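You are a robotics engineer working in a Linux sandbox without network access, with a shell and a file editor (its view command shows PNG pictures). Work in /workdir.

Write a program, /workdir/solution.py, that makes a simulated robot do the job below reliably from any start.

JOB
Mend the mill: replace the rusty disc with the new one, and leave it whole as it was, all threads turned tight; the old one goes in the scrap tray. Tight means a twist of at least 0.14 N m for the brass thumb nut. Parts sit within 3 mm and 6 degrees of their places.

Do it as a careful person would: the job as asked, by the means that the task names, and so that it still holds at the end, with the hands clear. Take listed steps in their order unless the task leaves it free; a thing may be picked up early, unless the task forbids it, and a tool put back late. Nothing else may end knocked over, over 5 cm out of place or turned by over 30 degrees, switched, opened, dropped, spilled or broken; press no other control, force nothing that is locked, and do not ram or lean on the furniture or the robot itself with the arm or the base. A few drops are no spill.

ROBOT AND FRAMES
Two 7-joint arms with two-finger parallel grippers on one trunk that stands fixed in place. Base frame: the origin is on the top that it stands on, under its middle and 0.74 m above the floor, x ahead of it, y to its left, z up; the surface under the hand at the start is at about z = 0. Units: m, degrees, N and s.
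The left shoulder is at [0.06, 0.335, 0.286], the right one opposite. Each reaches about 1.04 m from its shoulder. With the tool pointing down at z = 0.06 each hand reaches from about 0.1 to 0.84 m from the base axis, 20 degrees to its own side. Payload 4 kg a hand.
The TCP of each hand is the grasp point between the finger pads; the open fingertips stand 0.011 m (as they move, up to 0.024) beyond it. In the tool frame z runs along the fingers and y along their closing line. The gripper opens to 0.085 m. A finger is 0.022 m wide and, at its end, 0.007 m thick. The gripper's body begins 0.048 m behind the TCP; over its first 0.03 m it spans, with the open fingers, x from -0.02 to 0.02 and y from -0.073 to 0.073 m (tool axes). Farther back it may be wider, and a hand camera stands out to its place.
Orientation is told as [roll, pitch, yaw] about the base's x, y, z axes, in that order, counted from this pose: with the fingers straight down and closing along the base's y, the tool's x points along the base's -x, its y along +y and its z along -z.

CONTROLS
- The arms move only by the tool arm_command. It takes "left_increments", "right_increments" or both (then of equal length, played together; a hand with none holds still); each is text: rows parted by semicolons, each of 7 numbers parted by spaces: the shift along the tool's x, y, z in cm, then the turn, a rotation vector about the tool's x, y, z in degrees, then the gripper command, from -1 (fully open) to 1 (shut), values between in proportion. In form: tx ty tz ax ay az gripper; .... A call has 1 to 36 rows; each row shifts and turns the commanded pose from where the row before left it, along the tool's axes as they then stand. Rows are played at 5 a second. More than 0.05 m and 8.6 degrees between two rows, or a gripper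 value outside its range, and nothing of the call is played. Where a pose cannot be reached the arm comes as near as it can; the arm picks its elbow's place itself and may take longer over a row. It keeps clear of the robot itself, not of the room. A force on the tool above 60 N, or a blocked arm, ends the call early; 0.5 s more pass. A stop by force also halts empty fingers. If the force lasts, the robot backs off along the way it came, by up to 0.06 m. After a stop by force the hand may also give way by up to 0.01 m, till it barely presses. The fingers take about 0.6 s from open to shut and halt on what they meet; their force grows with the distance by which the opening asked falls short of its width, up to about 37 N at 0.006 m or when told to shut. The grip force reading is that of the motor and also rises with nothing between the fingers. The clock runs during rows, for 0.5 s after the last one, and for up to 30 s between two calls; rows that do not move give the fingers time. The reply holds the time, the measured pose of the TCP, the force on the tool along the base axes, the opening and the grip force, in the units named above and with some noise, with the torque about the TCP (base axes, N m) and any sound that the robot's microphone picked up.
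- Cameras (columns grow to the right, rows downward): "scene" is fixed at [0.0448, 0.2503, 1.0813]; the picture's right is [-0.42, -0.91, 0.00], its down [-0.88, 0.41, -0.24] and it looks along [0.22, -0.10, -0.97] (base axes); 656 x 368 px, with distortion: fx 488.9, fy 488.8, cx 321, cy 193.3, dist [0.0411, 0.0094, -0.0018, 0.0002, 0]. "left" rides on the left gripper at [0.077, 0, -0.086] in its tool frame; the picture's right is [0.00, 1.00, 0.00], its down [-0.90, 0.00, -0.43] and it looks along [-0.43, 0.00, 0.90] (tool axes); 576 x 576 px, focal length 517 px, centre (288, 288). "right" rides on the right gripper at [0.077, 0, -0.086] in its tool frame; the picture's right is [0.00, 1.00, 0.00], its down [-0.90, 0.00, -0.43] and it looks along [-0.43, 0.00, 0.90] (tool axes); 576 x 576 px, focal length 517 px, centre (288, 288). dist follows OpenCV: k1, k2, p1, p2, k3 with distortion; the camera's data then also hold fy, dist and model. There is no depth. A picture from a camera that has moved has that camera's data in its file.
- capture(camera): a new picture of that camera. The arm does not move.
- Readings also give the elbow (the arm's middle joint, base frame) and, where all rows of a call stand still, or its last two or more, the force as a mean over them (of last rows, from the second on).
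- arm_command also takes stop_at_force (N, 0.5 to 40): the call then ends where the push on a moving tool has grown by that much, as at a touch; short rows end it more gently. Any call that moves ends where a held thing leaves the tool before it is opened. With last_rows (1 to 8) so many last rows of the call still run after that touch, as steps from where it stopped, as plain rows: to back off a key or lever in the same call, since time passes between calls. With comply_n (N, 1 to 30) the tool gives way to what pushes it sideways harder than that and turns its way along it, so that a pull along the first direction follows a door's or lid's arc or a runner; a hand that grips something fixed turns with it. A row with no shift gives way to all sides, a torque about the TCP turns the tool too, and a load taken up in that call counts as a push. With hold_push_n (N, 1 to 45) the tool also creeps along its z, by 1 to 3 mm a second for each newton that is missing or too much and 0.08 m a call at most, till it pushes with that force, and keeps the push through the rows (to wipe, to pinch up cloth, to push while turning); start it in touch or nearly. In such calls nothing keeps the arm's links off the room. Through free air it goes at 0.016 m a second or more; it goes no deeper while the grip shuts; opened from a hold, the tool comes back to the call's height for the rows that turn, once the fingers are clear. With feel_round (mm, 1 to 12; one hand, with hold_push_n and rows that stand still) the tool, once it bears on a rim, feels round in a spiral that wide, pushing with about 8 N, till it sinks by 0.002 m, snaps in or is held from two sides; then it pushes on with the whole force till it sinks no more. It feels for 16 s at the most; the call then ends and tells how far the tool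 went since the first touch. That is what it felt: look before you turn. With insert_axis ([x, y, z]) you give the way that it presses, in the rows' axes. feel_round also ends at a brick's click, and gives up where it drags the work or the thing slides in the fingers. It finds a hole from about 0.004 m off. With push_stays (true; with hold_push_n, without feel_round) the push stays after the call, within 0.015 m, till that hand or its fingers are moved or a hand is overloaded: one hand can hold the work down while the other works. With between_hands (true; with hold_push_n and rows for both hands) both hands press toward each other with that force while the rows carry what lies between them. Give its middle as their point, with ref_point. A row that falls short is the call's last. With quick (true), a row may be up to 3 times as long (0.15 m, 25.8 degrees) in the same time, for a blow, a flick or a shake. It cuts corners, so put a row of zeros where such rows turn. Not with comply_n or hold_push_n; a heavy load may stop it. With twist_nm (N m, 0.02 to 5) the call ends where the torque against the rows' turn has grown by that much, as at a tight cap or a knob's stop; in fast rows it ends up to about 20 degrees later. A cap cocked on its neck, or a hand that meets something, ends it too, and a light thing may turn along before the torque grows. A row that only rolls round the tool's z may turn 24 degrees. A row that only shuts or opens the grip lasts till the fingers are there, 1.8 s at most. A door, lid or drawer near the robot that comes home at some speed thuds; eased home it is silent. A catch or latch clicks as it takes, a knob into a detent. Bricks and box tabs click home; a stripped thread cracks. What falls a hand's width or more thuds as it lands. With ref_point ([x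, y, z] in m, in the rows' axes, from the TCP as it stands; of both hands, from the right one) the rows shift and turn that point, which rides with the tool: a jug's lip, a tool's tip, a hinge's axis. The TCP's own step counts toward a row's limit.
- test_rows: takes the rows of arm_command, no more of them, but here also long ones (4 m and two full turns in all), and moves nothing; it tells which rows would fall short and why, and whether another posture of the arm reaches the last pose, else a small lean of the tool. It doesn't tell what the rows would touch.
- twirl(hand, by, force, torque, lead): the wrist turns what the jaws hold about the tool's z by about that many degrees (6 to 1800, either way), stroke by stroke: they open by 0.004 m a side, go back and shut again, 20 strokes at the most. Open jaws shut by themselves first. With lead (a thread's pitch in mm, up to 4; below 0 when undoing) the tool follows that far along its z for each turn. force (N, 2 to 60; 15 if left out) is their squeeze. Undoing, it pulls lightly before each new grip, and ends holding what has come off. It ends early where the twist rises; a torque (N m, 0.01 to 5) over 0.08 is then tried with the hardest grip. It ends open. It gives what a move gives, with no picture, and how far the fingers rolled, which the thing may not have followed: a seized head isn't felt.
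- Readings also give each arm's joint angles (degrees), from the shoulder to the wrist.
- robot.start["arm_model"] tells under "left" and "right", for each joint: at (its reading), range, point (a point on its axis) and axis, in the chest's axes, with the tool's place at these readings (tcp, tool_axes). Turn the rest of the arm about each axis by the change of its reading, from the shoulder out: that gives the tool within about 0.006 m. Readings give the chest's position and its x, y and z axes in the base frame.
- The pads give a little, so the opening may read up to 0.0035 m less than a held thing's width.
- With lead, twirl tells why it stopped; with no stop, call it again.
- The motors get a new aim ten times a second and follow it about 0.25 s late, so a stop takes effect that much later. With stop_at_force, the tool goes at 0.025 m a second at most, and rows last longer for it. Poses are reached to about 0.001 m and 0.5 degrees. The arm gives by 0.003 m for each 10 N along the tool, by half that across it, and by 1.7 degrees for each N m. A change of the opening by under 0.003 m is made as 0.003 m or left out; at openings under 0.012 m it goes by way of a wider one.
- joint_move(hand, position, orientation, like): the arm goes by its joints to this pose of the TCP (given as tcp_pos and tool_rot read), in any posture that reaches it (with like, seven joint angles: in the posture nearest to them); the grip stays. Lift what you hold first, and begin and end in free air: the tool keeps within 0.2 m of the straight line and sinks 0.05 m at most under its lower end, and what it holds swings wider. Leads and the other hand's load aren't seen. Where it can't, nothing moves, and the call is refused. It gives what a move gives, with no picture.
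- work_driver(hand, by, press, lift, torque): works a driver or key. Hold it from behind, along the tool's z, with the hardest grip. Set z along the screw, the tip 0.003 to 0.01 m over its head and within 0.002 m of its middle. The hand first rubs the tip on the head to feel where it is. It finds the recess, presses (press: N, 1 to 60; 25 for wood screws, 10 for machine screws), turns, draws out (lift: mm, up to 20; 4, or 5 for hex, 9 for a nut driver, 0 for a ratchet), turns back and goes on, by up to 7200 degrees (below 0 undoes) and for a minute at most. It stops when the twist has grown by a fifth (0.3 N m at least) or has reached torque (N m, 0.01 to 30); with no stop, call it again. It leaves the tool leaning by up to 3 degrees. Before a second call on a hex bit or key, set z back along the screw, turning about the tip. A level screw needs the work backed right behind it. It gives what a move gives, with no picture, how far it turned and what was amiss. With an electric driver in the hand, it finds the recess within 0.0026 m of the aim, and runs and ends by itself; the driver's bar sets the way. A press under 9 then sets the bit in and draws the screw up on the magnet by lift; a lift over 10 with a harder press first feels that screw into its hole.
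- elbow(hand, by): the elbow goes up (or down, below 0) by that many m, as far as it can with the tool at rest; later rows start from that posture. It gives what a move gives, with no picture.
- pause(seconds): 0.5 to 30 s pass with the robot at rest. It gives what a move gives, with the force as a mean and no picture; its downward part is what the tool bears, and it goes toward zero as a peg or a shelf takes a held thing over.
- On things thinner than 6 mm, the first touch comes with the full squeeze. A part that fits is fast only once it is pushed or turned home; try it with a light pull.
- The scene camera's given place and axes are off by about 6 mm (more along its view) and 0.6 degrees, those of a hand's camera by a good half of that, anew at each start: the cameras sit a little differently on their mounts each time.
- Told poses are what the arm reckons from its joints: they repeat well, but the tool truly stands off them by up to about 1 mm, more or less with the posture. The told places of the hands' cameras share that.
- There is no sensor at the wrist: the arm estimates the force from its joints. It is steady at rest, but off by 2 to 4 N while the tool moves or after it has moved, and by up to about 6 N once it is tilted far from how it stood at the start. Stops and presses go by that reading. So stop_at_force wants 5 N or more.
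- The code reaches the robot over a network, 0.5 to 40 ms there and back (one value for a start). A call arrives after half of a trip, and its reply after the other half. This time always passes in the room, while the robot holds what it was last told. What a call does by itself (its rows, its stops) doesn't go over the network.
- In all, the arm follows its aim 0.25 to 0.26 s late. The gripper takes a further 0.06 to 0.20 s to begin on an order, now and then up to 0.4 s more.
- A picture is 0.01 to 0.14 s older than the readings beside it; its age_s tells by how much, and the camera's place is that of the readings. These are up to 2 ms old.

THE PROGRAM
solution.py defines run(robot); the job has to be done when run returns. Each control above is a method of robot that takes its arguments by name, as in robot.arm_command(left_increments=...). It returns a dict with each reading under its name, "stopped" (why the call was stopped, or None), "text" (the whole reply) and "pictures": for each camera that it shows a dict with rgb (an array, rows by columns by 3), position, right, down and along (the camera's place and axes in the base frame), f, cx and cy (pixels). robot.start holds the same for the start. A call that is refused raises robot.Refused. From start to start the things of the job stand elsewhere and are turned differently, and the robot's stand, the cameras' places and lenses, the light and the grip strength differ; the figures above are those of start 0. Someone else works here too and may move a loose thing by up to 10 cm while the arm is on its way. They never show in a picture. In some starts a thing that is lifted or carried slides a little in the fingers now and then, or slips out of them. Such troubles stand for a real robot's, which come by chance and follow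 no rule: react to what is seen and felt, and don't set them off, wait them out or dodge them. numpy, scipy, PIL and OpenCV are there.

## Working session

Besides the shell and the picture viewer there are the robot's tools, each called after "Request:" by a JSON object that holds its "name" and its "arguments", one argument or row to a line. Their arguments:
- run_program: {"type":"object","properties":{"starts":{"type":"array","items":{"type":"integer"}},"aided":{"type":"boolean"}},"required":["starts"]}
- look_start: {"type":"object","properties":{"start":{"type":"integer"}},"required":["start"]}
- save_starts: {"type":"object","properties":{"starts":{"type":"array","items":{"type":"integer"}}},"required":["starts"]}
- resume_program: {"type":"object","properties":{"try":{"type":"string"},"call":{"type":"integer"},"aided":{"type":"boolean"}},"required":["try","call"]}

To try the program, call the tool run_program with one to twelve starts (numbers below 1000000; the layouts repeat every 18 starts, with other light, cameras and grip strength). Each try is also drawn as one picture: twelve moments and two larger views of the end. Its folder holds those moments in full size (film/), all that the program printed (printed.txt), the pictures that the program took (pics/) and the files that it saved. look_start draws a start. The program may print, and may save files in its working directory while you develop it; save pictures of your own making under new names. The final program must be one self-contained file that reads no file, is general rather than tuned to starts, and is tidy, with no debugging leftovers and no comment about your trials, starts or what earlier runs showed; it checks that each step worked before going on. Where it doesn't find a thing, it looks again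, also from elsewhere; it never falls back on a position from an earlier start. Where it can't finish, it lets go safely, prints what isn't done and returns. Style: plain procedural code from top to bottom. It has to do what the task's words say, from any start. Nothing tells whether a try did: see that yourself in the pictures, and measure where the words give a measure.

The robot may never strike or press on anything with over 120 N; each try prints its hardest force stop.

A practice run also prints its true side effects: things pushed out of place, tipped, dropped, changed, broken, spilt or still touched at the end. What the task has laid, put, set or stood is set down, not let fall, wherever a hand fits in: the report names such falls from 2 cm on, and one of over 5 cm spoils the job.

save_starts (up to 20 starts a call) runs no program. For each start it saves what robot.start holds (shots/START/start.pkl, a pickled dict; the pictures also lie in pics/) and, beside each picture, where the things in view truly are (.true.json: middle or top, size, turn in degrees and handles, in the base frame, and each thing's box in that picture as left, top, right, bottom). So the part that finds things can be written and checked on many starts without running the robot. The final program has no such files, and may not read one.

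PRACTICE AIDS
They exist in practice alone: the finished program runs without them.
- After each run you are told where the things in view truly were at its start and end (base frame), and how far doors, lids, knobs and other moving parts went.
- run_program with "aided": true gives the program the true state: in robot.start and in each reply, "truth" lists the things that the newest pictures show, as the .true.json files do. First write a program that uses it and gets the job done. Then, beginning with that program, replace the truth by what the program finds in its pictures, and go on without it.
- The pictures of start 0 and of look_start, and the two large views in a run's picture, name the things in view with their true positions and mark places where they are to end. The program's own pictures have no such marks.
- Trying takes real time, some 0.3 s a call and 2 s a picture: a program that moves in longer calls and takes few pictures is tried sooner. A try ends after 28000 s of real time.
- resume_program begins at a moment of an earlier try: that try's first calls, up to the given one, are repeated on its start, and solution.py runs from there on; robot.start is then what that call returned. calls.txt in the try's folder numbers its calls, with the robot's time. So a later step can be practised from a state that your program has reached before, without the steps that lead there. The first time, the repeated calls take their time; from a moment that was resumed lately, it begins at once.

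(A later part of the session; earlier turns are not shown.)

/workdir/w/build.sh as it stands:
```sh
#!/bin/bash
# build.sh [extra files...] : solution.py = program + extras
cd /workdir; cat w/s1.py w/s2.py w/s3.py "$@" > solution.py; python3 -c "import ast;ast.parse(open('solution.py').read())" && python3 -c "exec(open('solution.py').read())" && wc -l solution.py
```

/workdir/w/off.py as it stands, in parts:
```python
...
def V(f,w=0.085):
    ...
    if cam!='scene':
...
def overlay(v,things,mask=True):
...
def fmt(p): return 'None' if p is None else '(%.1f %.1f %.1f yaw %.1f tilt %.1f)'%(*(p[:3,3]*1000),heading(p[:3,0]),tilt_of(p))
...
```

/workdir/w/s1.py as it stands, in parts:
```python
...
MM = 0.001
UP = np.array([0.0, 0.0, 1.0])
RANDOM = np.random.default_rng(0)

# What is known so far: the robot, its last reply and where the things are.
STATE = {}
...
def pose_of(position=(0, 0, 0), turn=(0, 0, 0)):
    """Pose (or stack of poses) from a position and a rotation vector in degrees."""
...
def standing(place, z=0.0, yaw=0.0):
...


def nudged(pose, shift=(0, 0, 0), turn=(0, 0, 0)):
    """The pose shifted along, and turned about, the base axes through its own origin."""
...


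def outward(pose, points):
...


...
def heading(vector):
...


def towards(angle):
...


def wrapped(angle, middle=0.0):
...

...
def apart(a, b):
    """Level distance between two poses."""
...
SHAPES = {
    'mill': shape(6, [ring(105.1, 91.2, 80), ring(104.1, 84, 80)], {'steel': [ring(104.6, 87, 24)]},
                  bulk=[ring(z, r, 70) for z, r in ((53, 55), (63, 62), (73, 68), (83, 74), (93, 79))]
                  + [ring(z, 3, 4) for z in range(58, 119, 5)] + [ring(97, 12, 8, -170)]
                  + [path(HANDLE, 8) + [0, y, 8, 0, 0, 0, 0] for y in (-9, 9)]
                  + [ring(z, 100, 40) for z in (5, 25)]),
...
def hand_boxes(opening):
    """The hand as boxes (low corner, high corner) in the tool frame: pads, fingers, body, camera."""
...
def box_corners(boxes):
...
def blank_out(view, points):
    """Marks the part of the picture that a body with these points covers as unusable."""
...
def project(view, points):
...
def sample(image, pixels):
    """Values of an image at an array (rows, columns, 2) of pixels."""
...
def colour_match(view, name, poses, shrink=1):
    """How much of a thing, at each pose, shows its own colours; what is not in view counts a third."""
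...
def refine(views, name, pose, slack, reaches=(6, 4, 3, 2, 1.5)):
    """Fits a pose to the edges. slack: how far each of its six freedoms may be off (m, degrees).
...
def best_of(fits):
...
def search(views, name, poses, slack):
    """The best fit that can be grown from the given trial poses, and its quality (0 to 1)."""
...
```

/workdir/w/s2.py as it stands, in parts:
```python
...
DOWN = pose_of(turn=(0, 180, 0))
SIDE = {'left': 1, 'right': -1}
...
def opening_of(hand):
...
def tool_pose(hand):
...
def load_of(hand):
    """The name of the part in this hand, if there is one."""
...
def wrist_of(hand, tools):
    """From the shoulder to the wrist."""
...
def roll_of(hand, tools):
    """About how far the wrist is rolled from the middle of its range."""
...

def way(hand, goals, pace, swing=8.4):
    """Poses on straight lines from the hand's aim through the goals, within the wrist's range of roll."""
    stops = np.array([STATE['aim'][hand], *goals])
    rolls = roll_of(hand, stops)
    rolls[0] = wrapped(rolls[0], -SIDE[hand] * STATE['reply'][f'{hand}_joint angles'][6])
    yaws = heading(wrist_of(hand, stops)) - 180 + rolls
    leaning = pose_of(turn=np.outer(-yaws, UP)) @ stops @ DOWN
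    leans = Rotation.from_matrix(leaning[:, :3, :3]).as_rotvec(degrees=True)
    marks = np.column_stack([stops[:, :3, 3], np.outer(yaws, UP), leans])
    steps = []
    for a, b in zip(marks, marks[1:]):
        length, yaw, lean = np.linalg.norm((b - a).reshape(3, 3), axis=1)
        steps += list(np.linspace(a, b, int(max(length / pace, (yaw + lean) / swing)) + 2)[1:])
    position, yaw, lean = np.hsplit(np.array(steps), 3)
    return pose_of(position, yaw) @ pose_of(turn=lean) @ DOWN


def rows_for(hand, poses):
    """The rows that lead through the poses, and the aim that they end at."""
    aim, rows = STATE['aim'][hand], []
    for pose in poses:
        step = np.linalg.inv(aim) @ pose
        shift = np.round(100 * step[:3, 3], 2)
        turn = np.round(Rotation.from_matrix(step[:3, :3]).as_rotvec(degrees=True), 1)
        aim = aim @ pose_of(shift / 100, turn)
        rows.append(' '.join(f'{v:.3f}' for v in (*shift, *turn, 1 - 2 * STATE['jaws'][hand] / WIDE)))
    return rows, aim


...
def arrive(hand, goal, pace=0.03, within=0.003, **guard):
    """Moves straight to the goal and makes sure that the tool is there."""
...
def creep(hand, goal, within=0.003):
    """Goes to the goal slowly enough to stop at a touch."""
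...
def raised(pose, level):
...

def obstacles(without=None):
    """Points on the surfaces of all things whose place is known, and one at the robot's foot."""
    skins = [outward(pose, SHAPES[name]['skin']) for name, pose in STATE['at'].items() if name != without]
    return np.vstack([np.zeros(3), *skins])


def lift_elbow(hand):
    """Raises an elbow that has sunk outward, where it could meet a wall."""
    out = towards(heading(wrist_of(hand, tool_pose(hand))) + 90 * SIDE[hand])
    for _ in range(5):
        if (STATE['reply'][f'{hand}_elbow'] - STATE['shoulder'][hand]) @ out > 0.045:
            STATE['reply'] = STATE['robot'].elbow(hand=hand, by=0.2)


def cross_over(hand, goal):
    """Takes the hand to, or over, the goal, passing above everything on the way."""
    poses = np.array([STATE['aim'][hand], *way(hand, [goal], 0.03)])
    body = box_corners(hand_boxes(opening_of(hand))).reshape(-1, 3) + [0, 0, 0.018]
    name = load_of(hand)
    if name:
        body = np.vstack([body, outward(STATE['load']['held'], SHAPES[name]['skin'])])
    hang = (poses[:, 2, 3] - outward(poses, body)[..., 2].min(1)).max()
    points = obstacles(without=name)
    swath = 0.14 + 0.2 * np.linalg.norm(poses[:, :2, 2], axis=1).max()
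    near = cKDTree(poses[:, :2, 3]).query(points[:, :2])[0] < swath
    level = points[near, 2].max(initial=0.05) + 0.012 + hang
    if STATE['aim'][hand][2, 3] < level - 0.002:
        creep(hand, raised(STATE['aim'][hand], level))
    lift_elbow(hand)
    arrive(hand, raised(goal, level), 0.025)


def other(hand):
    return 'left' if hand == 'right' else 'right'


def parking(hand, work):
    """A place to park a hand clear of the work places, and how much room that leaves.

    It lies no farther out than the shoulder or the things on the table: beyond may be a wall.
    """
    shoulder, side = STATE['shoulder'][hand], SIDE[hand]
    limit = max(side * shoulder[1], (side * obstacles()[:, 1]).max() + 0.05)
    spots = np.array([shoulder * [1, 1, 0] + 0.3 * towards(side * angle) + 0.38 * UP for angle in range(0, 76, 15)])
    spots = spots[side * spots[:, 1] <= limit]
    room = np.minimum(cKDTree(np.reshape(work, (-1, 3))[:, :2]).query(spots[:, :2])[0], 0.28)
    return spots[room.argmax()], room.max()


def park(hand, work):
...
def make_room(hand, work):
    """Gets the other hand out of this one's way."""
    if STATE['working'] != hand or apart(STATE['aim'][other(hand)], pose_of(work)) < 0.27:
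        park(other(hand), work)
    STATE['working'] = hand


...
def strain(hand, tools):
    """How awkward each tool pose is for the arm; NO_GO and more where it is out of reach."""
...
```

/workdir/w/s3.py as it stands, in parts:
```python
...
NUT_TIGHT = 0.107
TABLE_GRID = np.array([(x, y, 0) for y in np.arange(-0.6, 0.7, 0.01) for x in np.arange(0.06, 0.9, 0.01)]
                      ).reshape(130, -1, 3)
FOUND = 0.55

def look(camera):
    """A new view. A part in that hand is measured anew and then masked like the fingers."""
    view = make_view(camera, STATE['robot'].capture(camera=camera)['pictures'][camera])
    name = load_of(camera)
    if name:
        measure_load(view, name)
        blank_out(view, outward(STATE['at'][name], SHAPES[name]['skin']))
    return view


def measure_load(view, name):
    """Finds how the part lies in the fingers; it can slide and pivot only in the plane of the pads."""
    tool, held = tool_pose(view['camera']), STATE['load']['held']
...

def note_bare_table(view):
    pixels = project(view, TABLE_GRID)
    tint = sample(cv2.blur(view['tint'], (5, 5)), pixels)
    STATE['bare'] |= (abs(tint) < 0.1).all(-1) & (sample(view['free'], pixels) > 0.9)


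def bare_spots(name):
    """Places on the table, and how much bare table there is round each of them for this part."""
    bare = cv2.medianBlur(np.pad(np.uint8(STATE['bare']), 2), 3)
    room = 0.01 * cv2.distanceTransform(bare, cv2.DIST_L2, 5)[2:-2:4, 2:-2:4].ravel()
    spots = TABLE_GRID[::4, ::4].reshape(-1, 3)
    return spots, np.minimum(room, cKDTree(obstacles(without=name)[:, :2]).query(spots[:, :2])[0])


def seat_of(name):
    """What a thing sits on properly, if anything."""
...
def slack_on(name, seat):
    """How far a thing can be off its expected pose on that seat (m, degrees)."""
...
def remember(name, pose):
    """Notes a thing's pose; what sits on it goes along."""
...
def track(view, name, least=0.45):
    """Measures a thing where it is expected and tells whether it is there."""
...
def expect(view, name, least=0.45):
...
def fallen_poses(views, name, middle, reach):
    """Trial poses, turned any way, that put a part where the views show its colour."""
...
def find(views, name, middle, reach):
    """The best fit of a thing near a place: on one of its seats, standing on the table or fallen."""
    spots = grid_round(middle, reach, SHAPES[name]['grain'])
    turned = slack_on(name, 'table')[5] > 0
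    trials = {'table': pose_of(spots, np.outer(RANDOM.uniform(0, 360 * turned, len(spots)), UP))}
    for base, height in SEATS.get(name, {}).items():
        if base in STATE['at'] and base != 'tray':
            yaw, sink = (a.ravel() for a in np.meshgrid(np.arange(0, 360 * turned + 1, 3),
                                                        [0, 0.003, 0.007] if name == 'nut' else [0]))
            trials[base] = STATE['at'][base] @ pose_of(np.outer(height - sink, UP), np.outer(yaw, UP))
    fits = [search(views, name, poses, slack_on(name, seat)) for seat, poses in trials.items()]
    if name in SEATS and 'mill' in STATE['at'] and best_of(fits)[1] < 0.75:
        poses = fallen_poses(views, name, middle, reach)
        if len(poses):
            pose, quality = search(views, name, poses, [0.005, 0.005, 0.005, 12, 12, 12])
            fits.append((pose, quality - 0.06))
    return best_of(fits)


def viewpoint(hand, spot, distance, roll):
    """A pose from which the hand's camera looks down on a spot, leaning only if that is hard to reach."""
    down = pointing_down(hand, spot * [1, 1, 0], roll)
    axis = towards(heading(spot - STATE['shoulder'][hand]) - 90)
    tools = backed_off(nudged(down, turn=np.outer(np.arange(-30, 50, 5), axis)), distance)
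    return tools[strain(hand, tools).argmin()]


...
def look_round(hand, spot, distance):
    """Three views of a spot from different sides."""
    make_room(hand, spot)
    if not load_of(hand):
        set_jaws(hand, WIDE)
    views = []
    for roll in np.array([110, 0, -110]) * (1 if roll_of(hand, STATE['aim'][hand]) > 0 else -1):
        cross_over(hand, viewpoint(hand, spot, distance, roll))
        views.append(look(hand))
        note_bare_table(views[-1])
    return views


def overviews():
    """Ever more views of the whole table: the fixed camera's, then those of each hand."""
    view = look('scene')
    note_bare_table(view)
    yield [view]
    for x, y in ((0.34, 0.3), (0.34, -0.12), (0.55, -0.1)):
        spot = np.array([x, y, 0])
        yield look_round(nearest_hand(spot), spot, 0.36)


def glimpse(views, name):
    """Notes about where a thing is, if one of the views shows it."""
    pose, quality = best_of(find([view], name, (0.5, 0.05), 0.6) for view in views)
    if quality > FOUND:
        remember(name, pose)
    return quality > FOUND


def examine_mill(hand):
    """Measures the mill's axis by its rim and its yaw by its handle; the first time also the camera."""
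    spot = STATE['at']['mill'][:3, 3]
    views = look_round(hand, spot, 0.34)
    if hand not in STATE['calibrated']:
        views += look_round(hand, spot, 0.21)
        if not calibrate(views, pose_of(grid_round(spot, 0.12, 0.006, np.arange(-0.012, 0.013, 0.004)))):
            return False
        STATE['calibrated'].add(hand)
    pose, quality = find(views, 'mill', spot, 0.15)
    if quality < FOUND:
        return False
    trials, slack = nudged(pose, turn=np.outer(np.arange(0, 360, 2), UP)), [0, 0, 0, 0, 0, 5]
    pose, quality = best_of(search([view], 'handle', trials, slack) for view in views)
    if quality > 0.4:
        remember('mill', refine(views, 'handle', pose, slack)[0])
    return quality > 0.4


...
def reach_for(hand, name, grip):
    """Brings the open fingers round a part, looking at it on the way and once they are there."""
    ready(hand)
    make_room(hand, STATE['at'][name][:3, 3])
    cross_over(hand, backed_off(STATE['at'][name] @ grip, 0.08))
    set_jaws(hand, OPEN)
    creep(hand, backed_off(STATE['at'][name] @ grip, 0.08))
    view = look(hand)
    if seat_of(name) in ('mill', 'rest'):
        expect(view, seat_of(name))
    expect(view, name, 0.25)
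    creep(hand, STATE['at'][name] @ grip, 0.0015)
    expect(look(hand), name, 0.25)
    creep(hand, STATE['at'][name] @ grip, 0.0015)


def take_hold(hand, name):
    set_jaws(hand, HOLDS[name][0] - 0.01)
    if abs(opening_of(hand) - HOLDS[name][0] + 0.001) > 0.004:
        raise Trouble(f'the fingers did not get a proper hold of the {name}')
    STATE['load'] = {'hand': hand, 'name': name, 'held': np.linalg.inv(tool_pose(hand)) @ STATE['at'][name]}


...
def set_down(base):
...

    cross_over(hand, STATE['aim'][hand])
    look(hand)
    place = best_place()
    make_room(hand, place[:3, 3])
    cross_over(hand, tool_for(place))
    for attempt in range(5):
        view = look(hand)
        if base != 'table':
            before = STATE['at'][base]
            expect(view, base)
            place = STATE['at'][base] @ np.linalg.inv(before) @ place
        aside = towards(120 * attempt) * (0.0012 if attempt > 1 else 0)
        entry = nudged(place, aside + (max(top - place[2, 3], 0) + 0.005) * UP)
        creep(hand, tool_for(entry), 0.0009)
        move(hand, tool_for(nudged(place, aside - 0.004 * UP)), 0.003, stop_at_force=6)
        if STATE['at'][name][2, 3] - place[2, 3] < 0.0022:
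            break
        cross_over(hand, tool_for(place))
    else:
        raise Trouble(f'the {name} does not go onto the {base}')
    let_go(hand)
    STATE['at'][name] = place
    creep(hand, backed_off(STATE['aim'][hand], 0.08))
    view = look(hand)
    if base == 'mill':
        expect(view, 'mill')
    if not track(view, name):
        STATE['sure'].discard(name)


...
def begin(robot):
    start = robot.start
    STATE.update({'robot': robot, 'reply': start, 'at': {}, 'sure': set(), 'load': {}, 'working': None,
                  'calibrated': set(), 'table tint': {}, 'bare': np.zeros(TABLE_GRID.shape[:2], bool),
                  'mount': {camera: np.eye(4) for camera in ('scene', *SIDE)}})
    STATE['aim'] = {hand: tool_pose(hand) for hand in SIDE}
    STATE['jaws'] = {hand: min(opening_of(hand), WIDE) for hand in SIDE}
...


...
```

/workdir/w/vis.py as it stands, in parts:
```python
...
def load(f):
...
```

```bash
cd /workdir; python3 w/show.py 018_start4 0 60 s | head -50; python3 w/show.py 018_start4 255 356 a | head -90
```

```text
 0.0 > survey []
 0.0 - find [[view] mill [0.5 0.05] 0.6] = [(486.3 5.5 0.0 y0.0 t0.0) 0.975] TRUE c(451 16 59) y-8.0 t0 z[0.0 0.118]
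 0.0 - find [[view] new disc [0.5 0.05] 0.6] = [(693.4 -5.0 0.0 y0.0 t0.0) 0.786] TRUE c(703 -8 25) y106.0 t0 z[0.0 0.05]
 0.0 - find [[view] tray [0.5 0.05] 0.6] = [(867.8 14.6 0.0 y90.1 t0.0) 0.946]
 0.0 - find [[view] rest [0.5 0.05] 0.6] = [(198.6 12.2 0.0 y90.3 t0.0) 0.625] TRUE c(205 20 30) y0.0 t0 z[0.0 0.06]
 0.0 > park [right [0.486 0.006 0. ]]
 29.0 - calibrate [[view view view view view view] arr(11200 4 4)] = True [1.64 0.71 2.96] [-0.08 -0.05 -0.02] 3.6s
 29.0 - find [[view view view view view view] mill [0.486 0.006 0. ] 0.15] = [(495.9 5.9 0.0 y0.0 t0.0) 0.924] TRUE c(451 16 59) y-8.0 t0 z[0.0 0.118] 1.8s
 40.0 > bring [nut table]
 40.0 > pick_up [nut table]
 40.0 > unscrew []
 40.0 > reach_for [left nut (0.0 0.0 29.0 y-152.1 t180.0)]
 46.3 - track [view mill 0.45] = True (495.8 5.7 0.0 y-7.0 t0.0) q 0.95 TRUE c(451 16 59) y-8.0 t0 z[0.0 0.118]
 46.3 - track [view nut 0.25] = True (495.7 5.6 106.4 y-7.0 t0.0) q 0.69 s0.68 TRUE c(495 5 116) y-8.0 t0 z[0.107 0.125]
 50.9 - track [view nut 0.25] = True (497.0 6.2 105.4 y-7.0 t0.0) q 0.53 s0.86 TRUE c(495 5 116) y-8.0 t0 z[0.107 0.125]
 52.2 - track [view mill 0.45] = True (495.8 5.6 0.0 y-7.0 t0.0) q 0.83 TRUE c(451 16 59) y-8.0 t0 z[0.0 0.118]
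 52.2 - track [view nut 0.25] = True (496.8 5.8 105.6 y-7.0 t0.0) q 0.56 s0.88 TRUE c(495 5 116) y-8.0 t0 z[0.107 0.125]
 255.5 [111] l 2 {f10} [498.8 4.3 190.5] [1.0 1.0 23.0] F [0.6 -0.4 0.5] w 0.042 q [33 38 -4 73 2 69 118] e [280 188 614]
 255.5 - track [view mill 0.45] = True (496.2 5.4 0.0 y-7.0 t0.0) q 0.94 TRUE c(452 15 59) y-8.0 t0 z[0.0 0.118]
 255.5 - track [view crank 0.25] = True (494.8 5.6 55.2 y-7.2 t2.5) q 0.78 TRUE c(509 3 98) y-8.0 t3 z[0.052 0.144]
 259.7 [113] l 18 {f10} [497.3 5.3 109.8] [1.2 1.9 23.0] F [0.1 -0.1 2.0] w 0.042 q [33 43 -3 78 1 59 119] e [304 171 589]
 259.7 - track [view crank 0.25] = True (495.0 6.0 54.5 y-7.1 t2.7) q 0.84 TRUE c(509 3 98) y-8.0 t3 z[0.052 0.144]
 260.7 [115] l 2 {f10} [497.3 5.4 109.1] [1.4 2.3 23.0] F [0.1 -0.6 1.1] w 0.042 q [33 44 -3 78 1 59 119] e [307 171 587]
 261.6 [116] l 1 [497.3 5.5 109.0] [1.5 2.4 23.0] F [-0.1 -0.1 1.3] w 0.0252 q [33 44 -3 78 1 59 119] e [307 171 587]
 261.6 < pick_up = rest
 261.6 > set_down [rest]
 265.5 [117] l 17 {f10} [497.3 5.3 185.1] [1.4 2.4 23.0] F [1.4 0.5 -2.4] w 0.0248 q [33 39 -4 72 1 70 119] e [286 188 610]
 266.4 [118] l 2 [497.3 5.4 184.8] [1.5 2.4 23.0] F [1.4 0.5 -2.4] w 0.0248 q [33 39 -4 72 1 70 119] e [286 188 610]
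 266.4 - measure_load [view crank] = None (494.7 5.9 129.6 y-11.5 t3.5) held(-0.1 0.0 55.3 y-145.6 t179.2) q 0.60 s0.86 TRUE c(509 3 173) y-12.0 t3 z[0.126 0.22]
 270.7 [120] l 13 [205.9 19.9 185.9] [-0.2 -0.8 110.1] F [1.9 -0.8 -0.9] w 0.0248 q [74 14 12 115 -3 51 8] e [93 230 693]
 270.7 - measure_load [view crank] = None (205.7 21.2 131.0 y75.5 t0.3) held(-0.5 -0.1 54.9 y-145.4 t179.5) q 0.90 TRUE c(208 33 175) y75.0 t0 z[0.131 0.218]
 270.7 - track [view rest 0.45] = True (205.8 19.2 0.0 y0.7 t0.0) q 0.97 TRUE c(205 20 30) y0.0 t0 z[0.0 0.06]
 274.3 [122] l 15 {f10} [205.9 18.4 119.6] [0.0 -0.4 110.2] F [0.9 -0.1 0.3] w 0.0248 q [72 21 10 121 -5 38 11] e [111 185 676]
 278.6 [123] l 19 {f6} [205.7 18.0 69.0] [0.0 -0.4 110.2] F [1.3 0.4 1.9] w 0.0248 q [70 28 7 124 -7 28 12] e [131 143 656] ['stopped in row 19 (left hand): the force on the tool changed by as much as was asked; the commanded pose
 279.8 [124] l 1 [205.7 18.0 68.9] [0.0 -0.4 110.2] F [1.4 0.2 1.6] w 0.0424 q [70 28 7 124 -7 28 12] e [131 143 656]
 283.9 [125] l 18 {f10} [205.9 17.7 148.9] [0.0 -0.4 110.2] F [0.6 0.2 -1.0] w 0.0424 q [72 17 9 118 -4 44 9] e [105 208 685]
 283.9 - track [view crank] = True (205.2 18.3 14.7 y75.5 t0.7) q 0.83 TRUE c(208 31 58) y75.0 t1 z[0.014 0.102]
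 283.9 > locate [crank]
 283.9 > bring [old disc tray]
 283.9 > locate [mill]
 283.9 > locate [tray]
 283.9 > examine [tray]
 285.1 [127] l 1 [205.9 17.6 148.9] [0.0 -0.4 110.2] F [0.6 0.1 -1.0] w 0.0848 q [72 17 9 118 -4 44 9] e [105 208 685]
 287.2 [128] l 8 {f10} [206.0 17.7 180.4] [0.0 -0.4 110.2] F [0.0 1.1 -1.1] w 0.0848 q [72 14 9 115 -3 50 8] e [98 229 692]
 292.8 [129] l 25 [793.7 45.1 180.5] [-28.5 -9.9 50.9] F [-0.2 0.0 0.5] w 0.0848 q [17 52 -7 55 8 42 105] e [379 232 542]
 297.4 [131] l 20 [793.2 43.9 168.5] [0.2 30.1 158.4] F [-1.5 -0.1 -0.7] w 0.0848 q [25 52 10 56 -13 41 8] e [365 190 539]
 302.0 [133] l 20 [793.3 44.5 168.0] [28.5 -10.2 -94.1] F [-0.6 0.3 -0.2] w 0.0848 q [31 54 26 57 -31 44 -92] e [353 154 529]
 302.0 - find [[view view view] tray [0.868 0.015 0. ] 0.15] = [(880.0 11.4 0.0 y90.6 t0.0) 0.756] TRUE c(880 10 11) y0.0 t0 z[0.0 0.022]
 302.0 < examine = True
 302.0 > locate [old disc]
 302.0 > pick_up [old disc tray]
 302.0 > plan_move [old disc tray]
 302.0 < plan_move = [left (5.9 0.0 47.7 y180.0 t142.5) tray]
 302.0 > reach_for [left old disc (5.9 0.0 47.7 y180.0 t142.5)]
 305.0 [136] l 4 {f10} [793.6 43.6 180.8] [28.5 -10.1 -94.2] F [-1.1 -0.5 -2.3] w 0.0848 q [31 53 26 56 -31 45 -92] e [351 154 534]
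 310.1 [137] l 23 [452.9 38.4 181.0] [-0.2 37.6 143.1] F [0.6 0.6 -0.8] w 0.0848 q [37 17 1 128 10 -3 -9] e [162 257 687]
 311.2 [138] l 1 [453.0 38.3 180.9] [-0.2 37.6 143.1] F [0.3 0.4 -0.5] w 0.0424 q [37 17 1 128 10 -3 -9] e [162 257 687]
 312.7 [139] l 5 {f10} [452.4 38.3 161.0] [-0.2 37.6 143.1] F [-0.8 0.7 1.1] w 0.0424 q [39 20 3 130 9 -8 -9] e [176 242 680]
 312.7 - track [view mill 0.45] = True (495.8 6.0 0.0 y-7.0 t0.0) q 0.95 TRUE c(452 15 59) y-8.0 t0 z[0.0 0.118]
 312.7 - track [view old disc 0.25] = True (495.8 6.0 50.1 y143.0 t0.0) q 0.35 s0.30 TRUE c(495 5 75) y-8.0 t0 z[0.05 0.1]
 317.1 [141] l 17 {f10} [491.0 9.3 97.8] [-0.2 37.6 143.0] F [-2.5 0.2 -0.5] w 0.0424 q [39 33 4 125 8 -16 -8] e [243 185 635]
 317.1 - track [view old disc 0.25] = True (496.8 5.7 50.8 y143.0 t0.0) q 0.16 s0.27 TRUE c(495 5 75) y-8.0 t0 z[0.05 0.1]
 318.4 [143] l 2 {f10} [492.0 9.2 98.8] [-0.2 37.6 143.0] F [-3.0 0.9 -1.4] w 0.0424 q [39 33 4 124 8 -16 -8] e [243 185 636]
 319.5 [144] l 1 [492.0 9.1 98.9] [-0.3 37.7 143.0] F [-2.9 1.4 -0.8] w 0.0172 q [39 33 4 124 8 -16 -8] e [243 185 636]
 319.5 < pick_up = tray 2.0s
 319.5 > set_down [tray]
 323.4 [145] l 17 {f10} [492.2 9.3 178.4] [-0.2 37.6 143.1] F [-1.8 0.9 -2.5] w 0.0172 q [36 22 0 120 9 0 -9] e [192 240 675]
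 324.4 [146] l 2 [492.1 9.3 178.0] [-0.2 37.6 143.1] F [-1.8 0.9 -2.4] w 0.0172 q [36 22 0 120 9 0 -9] e [192 240 675]
 324.4 - measure_load [view old disc] = None (495.6 6.9 129.3 y143.0 t1.7) held(-26.3 -0.1 41.2 y-179.7 t140.7) q 0.54 s0.00 TRUE c(495 6 154) y-8.0 t0 z[0.129 0.179]
 329.0 [148] l 17 [874.9 13.4 179.5] [-0.6 39.3 150.3] F [-1.7 -0.5 -2.0] w 0.0172 q [14 63 -16 38 10 40 7] e [425 242 477]
 329.0 - measure_load [view old disc] = None (880.0 11.2 130.7 y151.7 t1.7) held(-26.6 -0.2 41.3 y178.7 t142.4) q 0.57 s0.92 TRUE c(880 11 156) y-1.0 t2 z[0.129 0.183]
 329.0 - track [view tray 0.45] = False (880.0 11.4 0.0 y90.6 t0.0) q 0.23 s0.00 TRUE c(880 10 11) y0.0 t0 z[0.0 0.022]
 329.0 > recover [old disc the tray is not where it was]
Trying again: the tray is not where it was.
 329.0 > locate [mill]
 329.0 > locate [tray]
 329.0 > examine [tray]
 331.1 [150] l 4 {f10} [875.1 13.8 191.6] [-0.6 39.4 150.3] F [-2.1 0.3 -3.5] w 0.0172 q [14 62 -16 37 10 41 7] e [423 243 480]
 333.1 [151] l 20 [856.5 20.7 190.2] [-7.8 27.8 124.8] F [-0.2 -0.5 -1.5] w 0.0172 q [17 75 -19 2 8 75 35] e [449 215 393] ['left hand OOR: row 5 (row 5: joint 4 at its end (1 is at the should']
 333.1 > recover [old disc the left hand was held up on its way]
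Trying again: the left hand was held up on its way.
 333.1 > locate [mill]
 333.1 > locate [tray]
 333.1 > examine [tray]
 333.9 [152] l 16 [853.1 22.1 189.7] [-8.7 26.9 121.7] F [-0.7 0.0 -0.7] w 0.0172 q [17 75 -19 1 8 76 38] e [450 214 392] ['left hand OOR: row 1 (row 1: joint 4 at its end (1 is at the should']
 333.9 > recover [old disc the left hand was held up on its way]
Trying again: the left hand was held up on its way.
 333.9 > locate [mill]
 333.9 > locate [tray]
 333.9 > examine [tray]
 336.3 [153] l 16 [841.8 25.6 189.1] [-12.6 22.5 111.3] F [-0.3 -0.1 -1.0] w 0.0172 q [18 74 -3 1 -5 79 47] e [448 210 395] ['left hand OOR: row 4 (row 4: joint 4 at its end (1 is at the should']
 336.3 > recover [old disc the left hand was held up on its way]
Trying again: the left hand was held up on its way.
 336.3 > locate [mill]
 336.3 > locate [tray]
 336.3 > examine [tray]
 337.6 [154] l 14 [836.4 28.1 188.9] [-14.1 20.1 106.3] F [0.0 0.9 -1.5] w 0.0172 q [18 74 -1 2 -6 80 52] e [447 208 398] ['left hand OOR: row 2 (row 2: joint 4 at its end (1 is at the should']
 337.6 > recover [old disc the left hand was held up on its way]
Trying again: the left hand was held up on its way.
 337.6 > locate [mill]
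 337.6 > locate [tray]
 337.6 > examine [tray]
 338.6 [155] l 2 {f10} [836.4 28.0 190.3] [-14.1 20.2 106.3] F [-0.1 0.3 -1.5] w 0.0172 q [18 74 -1 1 -6 80 52] e [448 208 395]
 343.4 [156] l 13 [806.5 40.6 190.5] [-28.5 -9.8 50.6] F [-1.2 -1.7 -1.4] w 0.0172 q [40 86 126 51 -125 92 133] e [388 68 307]
 343.4 - measure_load [view old disc] = None (842.3 53.2 158.5 y74.5 t54.1) held(-26.6 0.4 42.0 y178.4 t142.7) q 0.54 s0.58 TRUE c(824 46 173) y-83.0 t54 z[0.102 0.245]
 348.6 [158] l 20 [806.2 40.9 191.0] [-0.2 30.0 158.2] F [-1.1 -0.2 -1.0] w 0.0172 q [42 82 114 51 -114 87 27] e [375 55 337]
 348.6 - measure_load [view old disc] = None (803.9 42.1 142.1 y159.3 t7.8) held(-26.7 -0.1 41.1 y178.8 t142.2) q 0.93 TRUE c(808 41 166) y7.0 t8 z[0.132 0.201]
```

```bash
cd /workdir; python3 w/show.py 018_start1 300 349 a | head -40; cat runs/018_start1/calls.txt | sed -n 150,200p | cut -c1-100; ls runs/018_start1/pics/*.png | sed 's/.*\///' | tr '\n' ' '
```

```text
 300.2 [136] l 18 {f10} [369.4 444.7 149.4] [-0.1 -0.6 -165.8] F [-0.3 -1.0 -0.7] w 0.0416 q [-5 16 18 121 -7 43 14] e [181 347 689]
 300.2 - track [view crank] = True (370.4 445.4 15.0 y-134.7 t2.9) q 0.88 TRUE c(360 436 57) y-135.0 t4 z[0.01 0.105]
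 300.2 > locate [crank]
 300.2 > bring [old disc tray]
 300.2 > locate [mill]
 300.2 > locate [tray]
 300.2 > examine [tray]
 300.2 > park [right [ 0.355 -0.23 0. ]]
 301.2 [138] r 2 [362.1 -335.1 379.9] [0.2 0.1 179.9] F [-0.4 -2.4 2.0] w 0.0851 q [20 -2 20 95 1 86 0] e [48 -341 705]
 303.9 [139] r 11 [281.0 -537.7 374.2] [5.6 2.6 138.6] F [7.6 30.2 -13.0] w 0.0851 q [2 -5 36 98 9 84 -8] e [26 -338 705]
 303.9 > recover [old disc the right hand was held up on its way]
Trying again: the right hand was held up on its way.
 307.2 [140] l 14 {f10} [369.9 444.7 209.4] [-0.1 -0.5 -165.8] F [-0.4 -0.7 -0.2] w 0.042 q [-3 10 19 115 -4 55 11] e [136 341 698]
 307.2 > locate [mill]
 307.2 > examine [mill]
 307.2 > examine_mill [left]
 308.8 [141] l 1 [369.9 444.8 208.9] [-0.1 -0.6 -165.8] F [-0.5 -0.6 -0.1] w 0.0851 q [-3 10 19 115 -4 55 11] e [138 340 699]
 313.6 [142] l 21 [328.1 142.7 340.4] [0.0 -0.1 34.2] F [-0.8 0.3 0.3] w 0.0851 q [22 2 -12 97 0 79 110] e [80 328 706]
 317.1 [144] l 15 [328.7 142.7 339.5] [-0.1 -0.2 144.0] F [0.5 -1.5 0.3] w 0.0851 q [25 2 -9 97 0 79 0] e [81 326 706]
 320.7 [146] l 15 [328.2 142.5 339.9] [0.0 0.0 -106.0] F [-0.2 0.4 0.3] w 0.0851 q [28 2 -6 97 0 79 -109] e [79 326 706]
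 320.7 - find [[view view view] mill [0.328 0.143 0. ] 0.15] = [(328.0 142.2 0.0 y0.0 t0.0) 0.996] TRUE c(318 186 59) y-70.0 t0 z[0.0 0.118]
 320.7 < examine_mill = True 1.5s
 320.7 < examine = True 1.5s
 320.7 > locate [tray]
 320.7 > examine [tray]
 326.3 [148] l 18 [355.9 -230.2 159.5] [-0.1 0.1 -132.6] F [-0.3 -0.7 -0.2] w 0.0851 q [57 52 -10 52 8 76 -114] e [240 52 545]
 329.9 [150] l 15 [355.8 -230.4 159.7] [0.0 0.0 117.3] F [0.5 0.0 -0.5] w 0.0851 q [49 55 -34 52 28 79 -13] e [290 71 526]
 331.3 [152] elbow l 1 {'by': 0.2} [356.0 -230.5 160.2] [0.0 0.0 117.4] F [0.8 -1.3 0.1] w 0.0851 q [55 52 -17 52 13 76 -6] e [253 58 541] ['left hand OOR: row 1']
 334.8 [153] l 15 [356.3 -230.0 159.8] [0.0 0.1 7.3] F [0.4 -0.4 0.2] w 0.0851 q [48 56 -38 52 31 79 94] e [297 75 520]
 334.8 - find [[view view view] tray [ 0.355 -0.23 0. ] 0.15] = [(358.5 -229.5 0.0 y179.7 t0.0) 0.73] TRUE c(360 -230 11) y-90.0 t0 z[0.0 0.022]
 334.8 < examine = True
 334.8 > locate [old disc]
 334.8 > examine [old disc]
 337.2 [155] elbow l 1 {'by': 0.2} [356.3 -230.3 160.0] [-0.1 0.1 7.5] F [0.0 0.1 0.6] w 0.0851 q [59 51 -6 52 5 75 107] e [233 49 547] ['left hand OOR: row 1']
 341.1 [156] l 17 [328.3 142.5 209.6] [-0.1 0.0 33.8] F [1.0 -1.4 0.5] w 0.0851 q [33 9 -1 115 0 54 111] e [122 295 701]
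 344.7 [158] l 15 [328.5 142.2 209.5] [0.1 -0.3 144.0] F [0.4 -0.2 -0.1] w 0.0851 q [46 9 14 115 -3 55 4] e [114 280 699]
 348.3 [160] l 15 [328.3 142.3 209.4] [0.2 0.0 -106.2] F [1.5 0.5 -0.4] w 0.0851 q [61 9 30 116 -6 54 -101] e [102 267 700]
 348.3 - find [[view view view] old disc [0.328 0.142 0.05 ] 0.15] = [(326.9 143.3 55.6 y85.7 t177.1) 0.575] TRUE c(328 143 75) y-70.0 t0 z[0.05 0.1] 9.5s
 348.3 < examine = True 9.6s
 348.3 > pick_up [old disc tray]
150 329.9 s arm_command
151 329.9 s capture
152 331.3 s elbow
153 334.8 s arm_command
154 334.8 s capture
155 337.2 s elbow
156 341.1 s arm_command
157 341.2 s capture
158 344.7 s arm_command
159 344.7 s capture
160 348.3 s arm_command
161 348.3 s capture
162 358.9 s arm_command
163 362.1 s arm_command
164 363.2 s arm_command
165 364.5 s arm_command
166 364.5 s capture
167 368.1 s arm_command
168 368.1 s capture
169 371.7 s arm_command
170 371.7 s capture
171 374.8 s arm_command
172 374.8 s capture
173 378.4 s arm_command
174 378.4 s capture
175 381.9 s arm_command
176 382.0 s capture
177 392.5 s arm_command
178 395.6 s arm_command
179 396.7 s arm_command
180 398.1 s arm_command
181 398.1 s capture
182 401.6 s arm_command
183 401.7 s capture
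184 405.2 s arm_command
185 405.2 s capture
186 408.6 s arm_command
187 408.6 s capture
188 412.1 s arm_command
189 412.2 s capture
190 415.7 s arm_command
191 415.8 s capture
192 427.2 s arm_command
193 430.4 s arm_command
194 431.5 s arm_command
195 432.8 s arm_command
196 432.8 s capture
197 436.4 s arm_command
198 436.4 s capture
199 440.0 s arm_command
200 440.0 s capture
000_left.png 000_right.png 000_scene.png 001_scene.png 007_left.png 009_left.png 012_left.png 014_left.png 017_left.png 019_left.png 022_left.png 030_left.png 032_left.png 035_left.png 040_left.png 043_left.png 045_left.png 054_left.png 063_left.png 072_left.png 081_left.png 090_left.png 098_left.png 107_left.png 116_left.png 122_left.png 126_left.png 128_left.png 134_left.png 139_left.png 141_left.png 143_left.png 150_left.png 152_left.png 157_left.png 160_left.png 166_left.png 173_left.png 176_left.png 178_left.png 180_left.png 182_left.png 186_left.png 189_left.png 191_left.png 193_left.png 199_left.png 201_left.png 203_left.png 205_left.png 208_left.png 210_left.png 215_left.png 218_left.png 220_left.png 222_left.png 224_left.png 226_left.png 232_left.png 234_left.png 236_left.png 238_left.png 240_left.png 243_left.png 248_left.png 250_left.png 252_left.png 255_left.png 257_left.png 259_left.png 264_left.png 267_left.png 269_left.png 271_left.png 273_left.png 275_left.png 281_left.png 283_left.png 285_left.png 287_left.png 289_left.png 291_left.png 297_left.png 299_left.png 301_left.png 303_left.png 305_left.png 307_left.png 313_left.png 315_left.png 317_left.png 319_left.png 321_left.png 323_left.png 
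```

```bash
cd /workdir; ls runs/018_start4/pics/*.png | sed 's/.*\///' | tr '\n' ' '; cat > w/t8.py <<'EOF'
exec(open('/workdir/w/off.py').read())
ims=[]
def show(f,w,mill,extra=()):
    v=V(f,w); d=nudged(mill,[0,0,0.05])
    p,q=refine([v],'old disc',d,[0.0003,0.0003,0.0003,0,0,0])
    print(f[-13:],fmt(p),'%.2f'%q,'colour %.2f'%colour_match(v,'old disc',d[None])[0])
    c=np.int32(project(v,outward(d,np.array([[0,0,0.01]])))[0]); c=np.clip(c,200,376)
    ims.append(overlay(v,[('old disc',d)])[c[1]-200:c[1]+200,c[0]-200:c[0]+200])
STATE['mount']['left']=pose_of(np.array([0.57,0.41,-7.47])*MM,[0.17,0.35,0.21])
for n in ('189','191','193'): show(f'/workdir/runs/018_start1/pics/{n}_left.png',0.085,standing([0.328,0.1422]))
STATE['mount']['left']=pose_of(np.array([1.64,0.71,2.96])*MM,[-0.08,-0.05,-0.02])
fs=sorted(glob.glob('/workdir/runs/018_start4/pics/*left.png'))
for f in fs:
    c=vis.load(f)
    if abs(c['along'][2])<0.995 and False: pass
for f in sys.argv[1:]: show(f'/workdir/runs/018_start4/pics/{f}_left.png',0.042,standing([0.4958,0.006]))
cv2.imwrite('/workdir/w/o.png',np.vstack([np.hstack(ims[k:k+3]) for k in range(0,len(ims),3)])[...,::-1])
EOF
grep -c picture runs/018_start4/printed.txt; grep -n picture runs/018_start4/printed.txt | grep -n "" | tail -22 | cut -c1-60
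```

```text
000_left.png 000_right.png 000_scene.png 001_scene.png 008_left.png 010_left.png 013_left.png 015_left.png 018_left.png 020_left.png 024_left.png 029_left.png 032_left.png 034_left.png 043_left.png 052_left.png 061_left.png 070_left.png 079_left.png 088_left.png 096_left.png 105_left.png 111_left.png 114_left.png 116_left.png 123_left.png 127_left.png 130_left.png 132_left.png 139_left.png 141_left.png 146_left.png 149_left.png 154_left.png 159_left.png 161_left.png 164_left.png 170_left.png 172_left.png 178_left.png 180_left.png 189_left.png 191_left.png 193_left.png 196_left.png 199_left.png 202_left.png 205_left.png 208_left.png 46
25:172: 240.5       [104] picture left
26:174: 244.0       [106] picture left
27:186: 255.5       [112] picture left
28:190: 259.7       [114] picture left
29:198: 266.4     [119] picture left
30:201: 270.7     [121] picture left
31:208: 283.9     [126] picture left
32:218: 292.8       [130] picture left
33:220: 297.4       [132] picture left
34:222: 302.0       [134] picture left
35:234: 312.7       [140] picture left
36:238: 317.1       [142] picture left
37:246: 324.4     [147] picture left
38:249: 329.0     [149] picture left
39:284: 343.4       [157] picture left
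40:287: 348.6       [159] picture left
41:290: 353.1       [161] picture left
42:296: 354.6     [163] picture left
43:305: 357.5     [166] picture left
44:314: 359.2     [169] picture left
45:323: 360.9     [172] picture left
46:332: 362.6     [175] picture left
```

```bash
cd /workdir; python3 w/t8.py 170 172 178
```

```text
/189_left.png (328.0 142.5 50.0 yaw 0.0 tilt 0.0) 0.42 colour 0.82
/191_left.png (327.9 142.6 50.1 yaw 0.0 tilt 0.0) 0.67 colour 0.63
/193_left.png (327.8 142.3 50.1 yaw 0.0 tilt 0.0) 0.54 colour 0.69
/170_left.png (495.8 6.0 50.0 yaw 0.0 tilt 0.0) 0.34 colour 0.62
/172_left.png (495.9 6.0 50.0 yaw 0.0 tilt 0.0) 0.19 colour 0.42
/178_left.png (495.8 6.0 50.0 yaw 0.0 tilt 0.0) 0.20 colour 0.56
```

View /workdir/w/o.png

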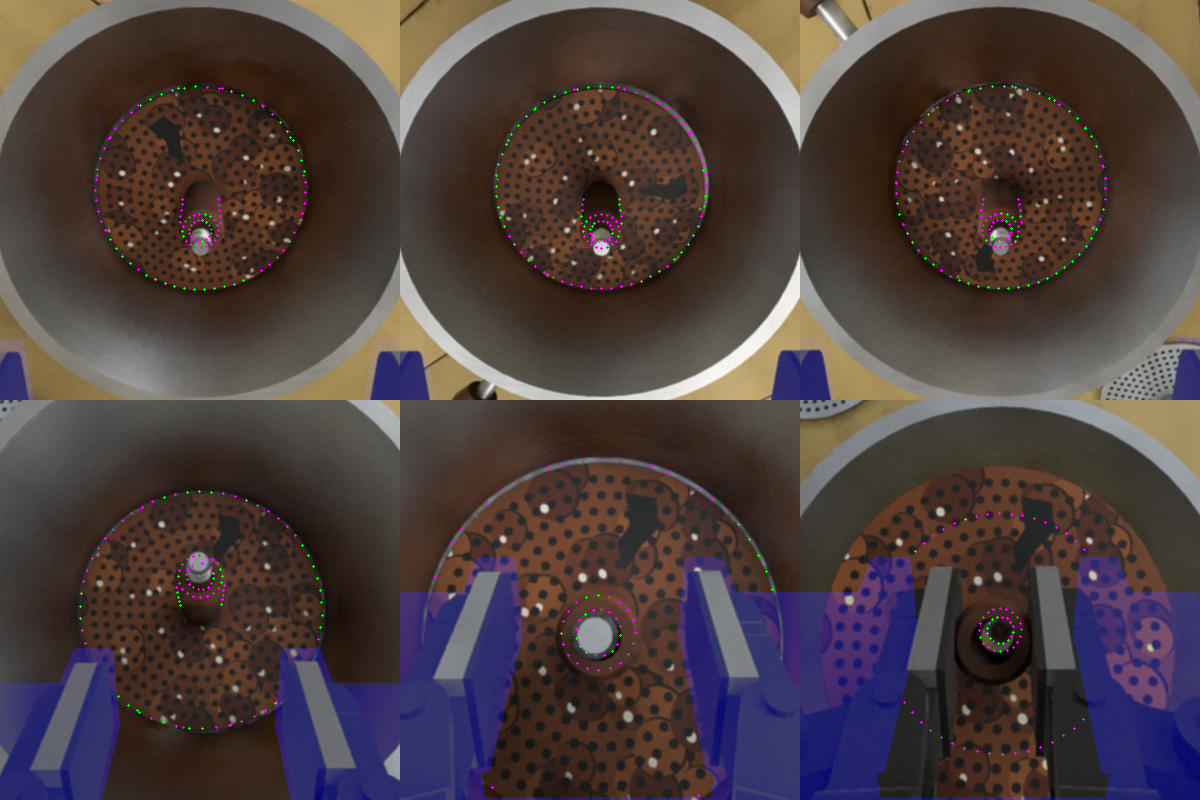

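```bash
cd /workdir; python3 - <<'EOF'
s=open('w/s2.py').read()
old=s[s.index("def way("):s.index("def rows_for(")]
new='''def way(hand, goals, pace, swing=8.4):
    """Poses on straight lines from the hand's aim through the goals.

    The lines only bend to keep off the shoulder, and the wrist rolls the way that its range allows.
    """
    stops, shoulder = np.array([STATE['aim'][hand], *goals]), STATE['shoulder'][hand]
    rolls = roll_of(hand, stops)
    rolls[0] = wrapped(rolls[0], -SIDE[hand] * STATE['reply'][f'{hand}_joint angles'][6])
    yaws = np.outer(heading(wrist_of(hand, stops)) - 180 + rolls, UP)
    leans = Rotation.from_matrix((stops @ DOWN @ pose_of(turn=-yaws))[:, :3, :3]).as_rotvec(degrees=True)
    marks = np.column_stack([stops[:, :3, 3] - shoulder, yaws, leans])
    steps = []
    for a, b in zip(marks, marks[1:]):
        length, yaw, lean = np.linalg.norm((b - a).reshape(3, 3), axis=1)
        steps += list(np.linspace(a, b, int(max(length / pace, (yaw + lean) / swing)) + 2)[1:])
    position, yaw, lean = np.hsplit(np.array(steps), 3)
    least = min(0.23, np.linalg.norm(marks[:, :2], axis=1).min())
    position[:, :2] *= np.maximum(1, least / np.linalg.norm(position[:, :2], axis=1, keepdims=True))
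    return pose_of(shoulder + position, lean) @ pose_of(turn=yaw) @ DOWN


'''
s=s.replace(old,new)
old=s[s.index("def obstacles("):s.index("def other(")]
new='''def obstacles(without=None):
    """Points on all known things, and on mounds that stand for whatever else is not bare table."""
    skins = {name: outward(pose, SHAPES[name]['skin']) for name, pose in STATE['at'].items()}
    depth = 0.01 * cv2.distanceTransform(np.uint8(~STATE['bare']), cv2.DIST_L2, 5) - 0.01
    mounds = (TABLE_GRID + np.minimum(1.8 * depth, 0.28)[..., None] * UP)[::2, ::2].reshape(-1, 3)
    mounds = mounds[mounds[:, 2] > 0.01]
    for skin in skins.values():
        mounds = mounds[cKDTree(skin[:, :2]).query(mounds[:, :2], distance_upper_bound=0.04)[0] > 0.04]
    return np.vstack([mounds, *(skin for name, skin in skins.items() if name != without)])


def safe_level(hand, poses):
    """The height of the TCP at which the hand and its load pass over everything along these poses."""
    def cells(points):
        return tuple(np.moveaxis(np.int32(100 * points[..., :2] + 150).clip(0, 299), -1, 0))

    name = load_of(hand)
    body = box_corners(hand_boxes(opening_of(hand))).reshape(-1, 3) + [0, 0, 0.018]
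    if name:
        body = np.vstack([body, outward(STATE['load']['held'], SHAPES[name]['skin'])])
    swept, points, skyline = outward(poses, body), obstacles(without=name), np.full((300, 300), 0.05)
    np.maximum.at(skyline, cells(points), points[:, 2])
    skyline = cv2.dilate(skyline, cv2.getStructuringElement(cv2.MORPH_ELLIPSE, (11, 11)))
    return (skyline[cells(swept)] - swept[..., 2] + poses[:, 2:3, 3]).max() + 0.012


def lift_elbow(hand):
    """Raises an elbow that has sunk to one side, where it could meet a wall or the other arm."""
    aside = towards(heading(wrist_of(hand, tool_pose(hand))) + 90)
    for _ in range(6):
        if abs((STATE['reply'][f'{hand}_elbow'] - STATE['shoulder'][hand]) @ aside) > 0.04:
            STATE['reply'] = STATE['robot'].elbow(hand=hand, by=0.2)


def cross_over(hand, goal):
    """Takes the hand to, or over, the goal, passing above everything on the way."""
    level = safe_level(hand, np.array([STATE['aim'][hand], *way(hand, [goal], 0.03)]))
    if STATE['aim'][hand][2, 3] < level - 0.002:
        creep(hand, raised(STATE['aim'][hand], level))
    lift_elbow(hand)
    arrive(hand, raised(goal, level), 0.025)
    lift_elbow(hand)


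'''
s=s.replace(old,new)
s=s.replace('''    limit = max(side * shoulder[1], (side * obstacles()[:, 1]).max() + 0.05)
''','''    limit = max([side * shoulder[1], *(side * STATE['at'][name][1, 3] + 0.1 for name in STATE['sure'])])
''')
s=s.replace('''    if STATE['working'] != hand or apart(STATE['aim'][other(hand)], pose_of(work)) < 0.27:
        park(other(hand), work)
''','''    if STATE['working'] != hand or apart(STATE['aim'][other(hand)], pose_of(work)) < 0.26:
        park(other(hand), work)
''')
open('w/s2.py','w').write(s)

s=open('w/s3.py').read()
s=s.replace('''TABLE_GRID = np.array([(x, y, 0) for y in np.arange(-0.6, 0.7, 0.01) for x in np.arange(0.06, 0.9, 0.01)]
                      ).reshape(130, -1, 3)
''','')
s=s.replace('''        blank_out(view, outward(STATE['at'][name], SHAPES[name]['skin']))
    return view
''','''        blank_out(view, outward(STATE['at'][name], SHAPES[name]['skin']))
    pixels = project(view, TABLE_GRID)
    tint = sample(cv2.blur(view['tint'], (5, 5)), pixels)
    STATE['bare'] |= (abs(tint) < 0.1).all(-1) & (sample(view['free'], pixels) > 0.9)
    return view
''')
old=s[s.index("def note_bare_table("):s.index("def bare_spots(")]
s=s.replace(old,'')
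s=s.replace('''        note_bare_table(views[-1])
''','')
s=s.replace('''    view = look('scene')
    note_bare_table(view)
    yield [view]
''','''    yield [look('scene')]
''')
s=s.replace('''    return spots, np.minimum(room, cKDTree(obstacles(without=name)[:, :2]).query(spots[:, :2])[0])
''','''    return spots, np.minimum(room, cKDTree(obstacles(without=name)[:, :2]).query(spots[:, :2])[0])
''')
old=s[s.index("    fits = [search(views, name, poses, slack_on(name, seat))"):s.index("def viewpoint(")]
new='''    fits = []
    for seat, poses in trials.items():
        pose, quality = search(views, name, poses, slack_on(name, seat))
        # Down in the bowl, which mirrors the rust, little more than half of the old disc's outline shows.
        fits.append((pose, quality / (0.6 if (name, seat) == ('old disc', 'mill') else 1)))
    if name in STATE['handled'] and best_of(fits)[1] < 0.75:
        poses = fallen_poses(views, name, middle, reach)
        if len(poses):
            pose, quality = search(views, name, poses, [0.005, 0.005, 0.005, 12, 12, 12])
            fits.append((pose, quality - 0.06))
    return best_of(fits)


'''
s=s.replace(old,new)
s=s.replace('''    return tools[strain(hand, tools).argmin()]
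''','''    highest = [raised(tool, 0.24) for tool in tools]
    return tools[(strain(hand, tools) + strain(hand, np.array(highest))).argmin()]
''')
old=s[s.index("def glimpse("):s.index("def examine_mill(")]
new='''def on_table(name, pose):
    """Whether there is bare table round this place, as there is round anything real."""
    distance = np.linalg.norm(TABLE_GRID - pose[:3, 3] * [1, 1, 0], axis=-1)
    around = STATE['bare'][(distance > 0.1) & (distance < 0.16)]
    return around.sum() > 200


def glimpse(views, name):
    """Notes about where a thing is, if one of the views shows it."""
    fits = [find([view], name, (0.5, 0.05), 0.6) for view in views]
    fits = [(pose, quality) for pose, quality in fits if quality > FOUND and on_table(name, pose)]
    if fits:
        remember(name, best_of(fits)[0])
    return bool(fits)


'''
s=s.replace(old,new).replace("def on_table(name, pose)","def on_table(pose)").replace("on_table(name, pose)","on_table(pose)")
old=s[s.index("    view = look(hand)\n    if seat_of(name) in ('mill', 'rest')"):s.index("def take_hold(")]
new='''    view, seat = look(hand), seat_of(name)
    if seat in ('mill', 'rest'):
        expect(view, seat)
    if seat != 'mill' or 'disc' not in name:
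        expect(view, name, 0.25)
        creep(hand, STATE['at'][name] @ grip, 0.0015)
        expect(look(hand), name, 0.25)
    creep(hand, STATE['at'][name] @ grip, 0.0015)


'''
s=s.replace(old,new)
s=s.replace('''def take_hold(hand, name):
''','''def take_hold(hand, name):
    STATE['handled'].add(name)
''')
s=s.replace("'calibrated': set(), ","'calibrated': set(), 'handled': set(), ")
s=s.replace('''        if base != 'table':
            before = STATE['at'][base]''','''        if base in ('mill', 'rest'):
            before = STATE['at'][base]''')
s=s.replace('''    if base == 'mill':
        expect(view, 'mill')
    if not track(view, name):''','''    if base != 'table':
        expect(view, base)
    if not track(view, name):''')
open('w/s3.py','w').write(s)

s=open('w/s1.py').read()
s=s.replace('''RANDOM = np.random.default_rng(0)
''','''RANDOM = np.random.default_rng(0)
TABLE_GRID = np.dstack(np.meshgrid(np.arange(-0.1, 1.1, 0.01), np.arange(-0.7, 0.8, 0.01), [0.0]))
''')
open('w/s1.py','w').write(s)
EOF
python3 -c "
exec(open('w/s1.py').read()); print(TABLE_GRID.shape)"; w/build.sh w/dbg.py
```

```text
(150, 121, 3)
1319 solution.py
```

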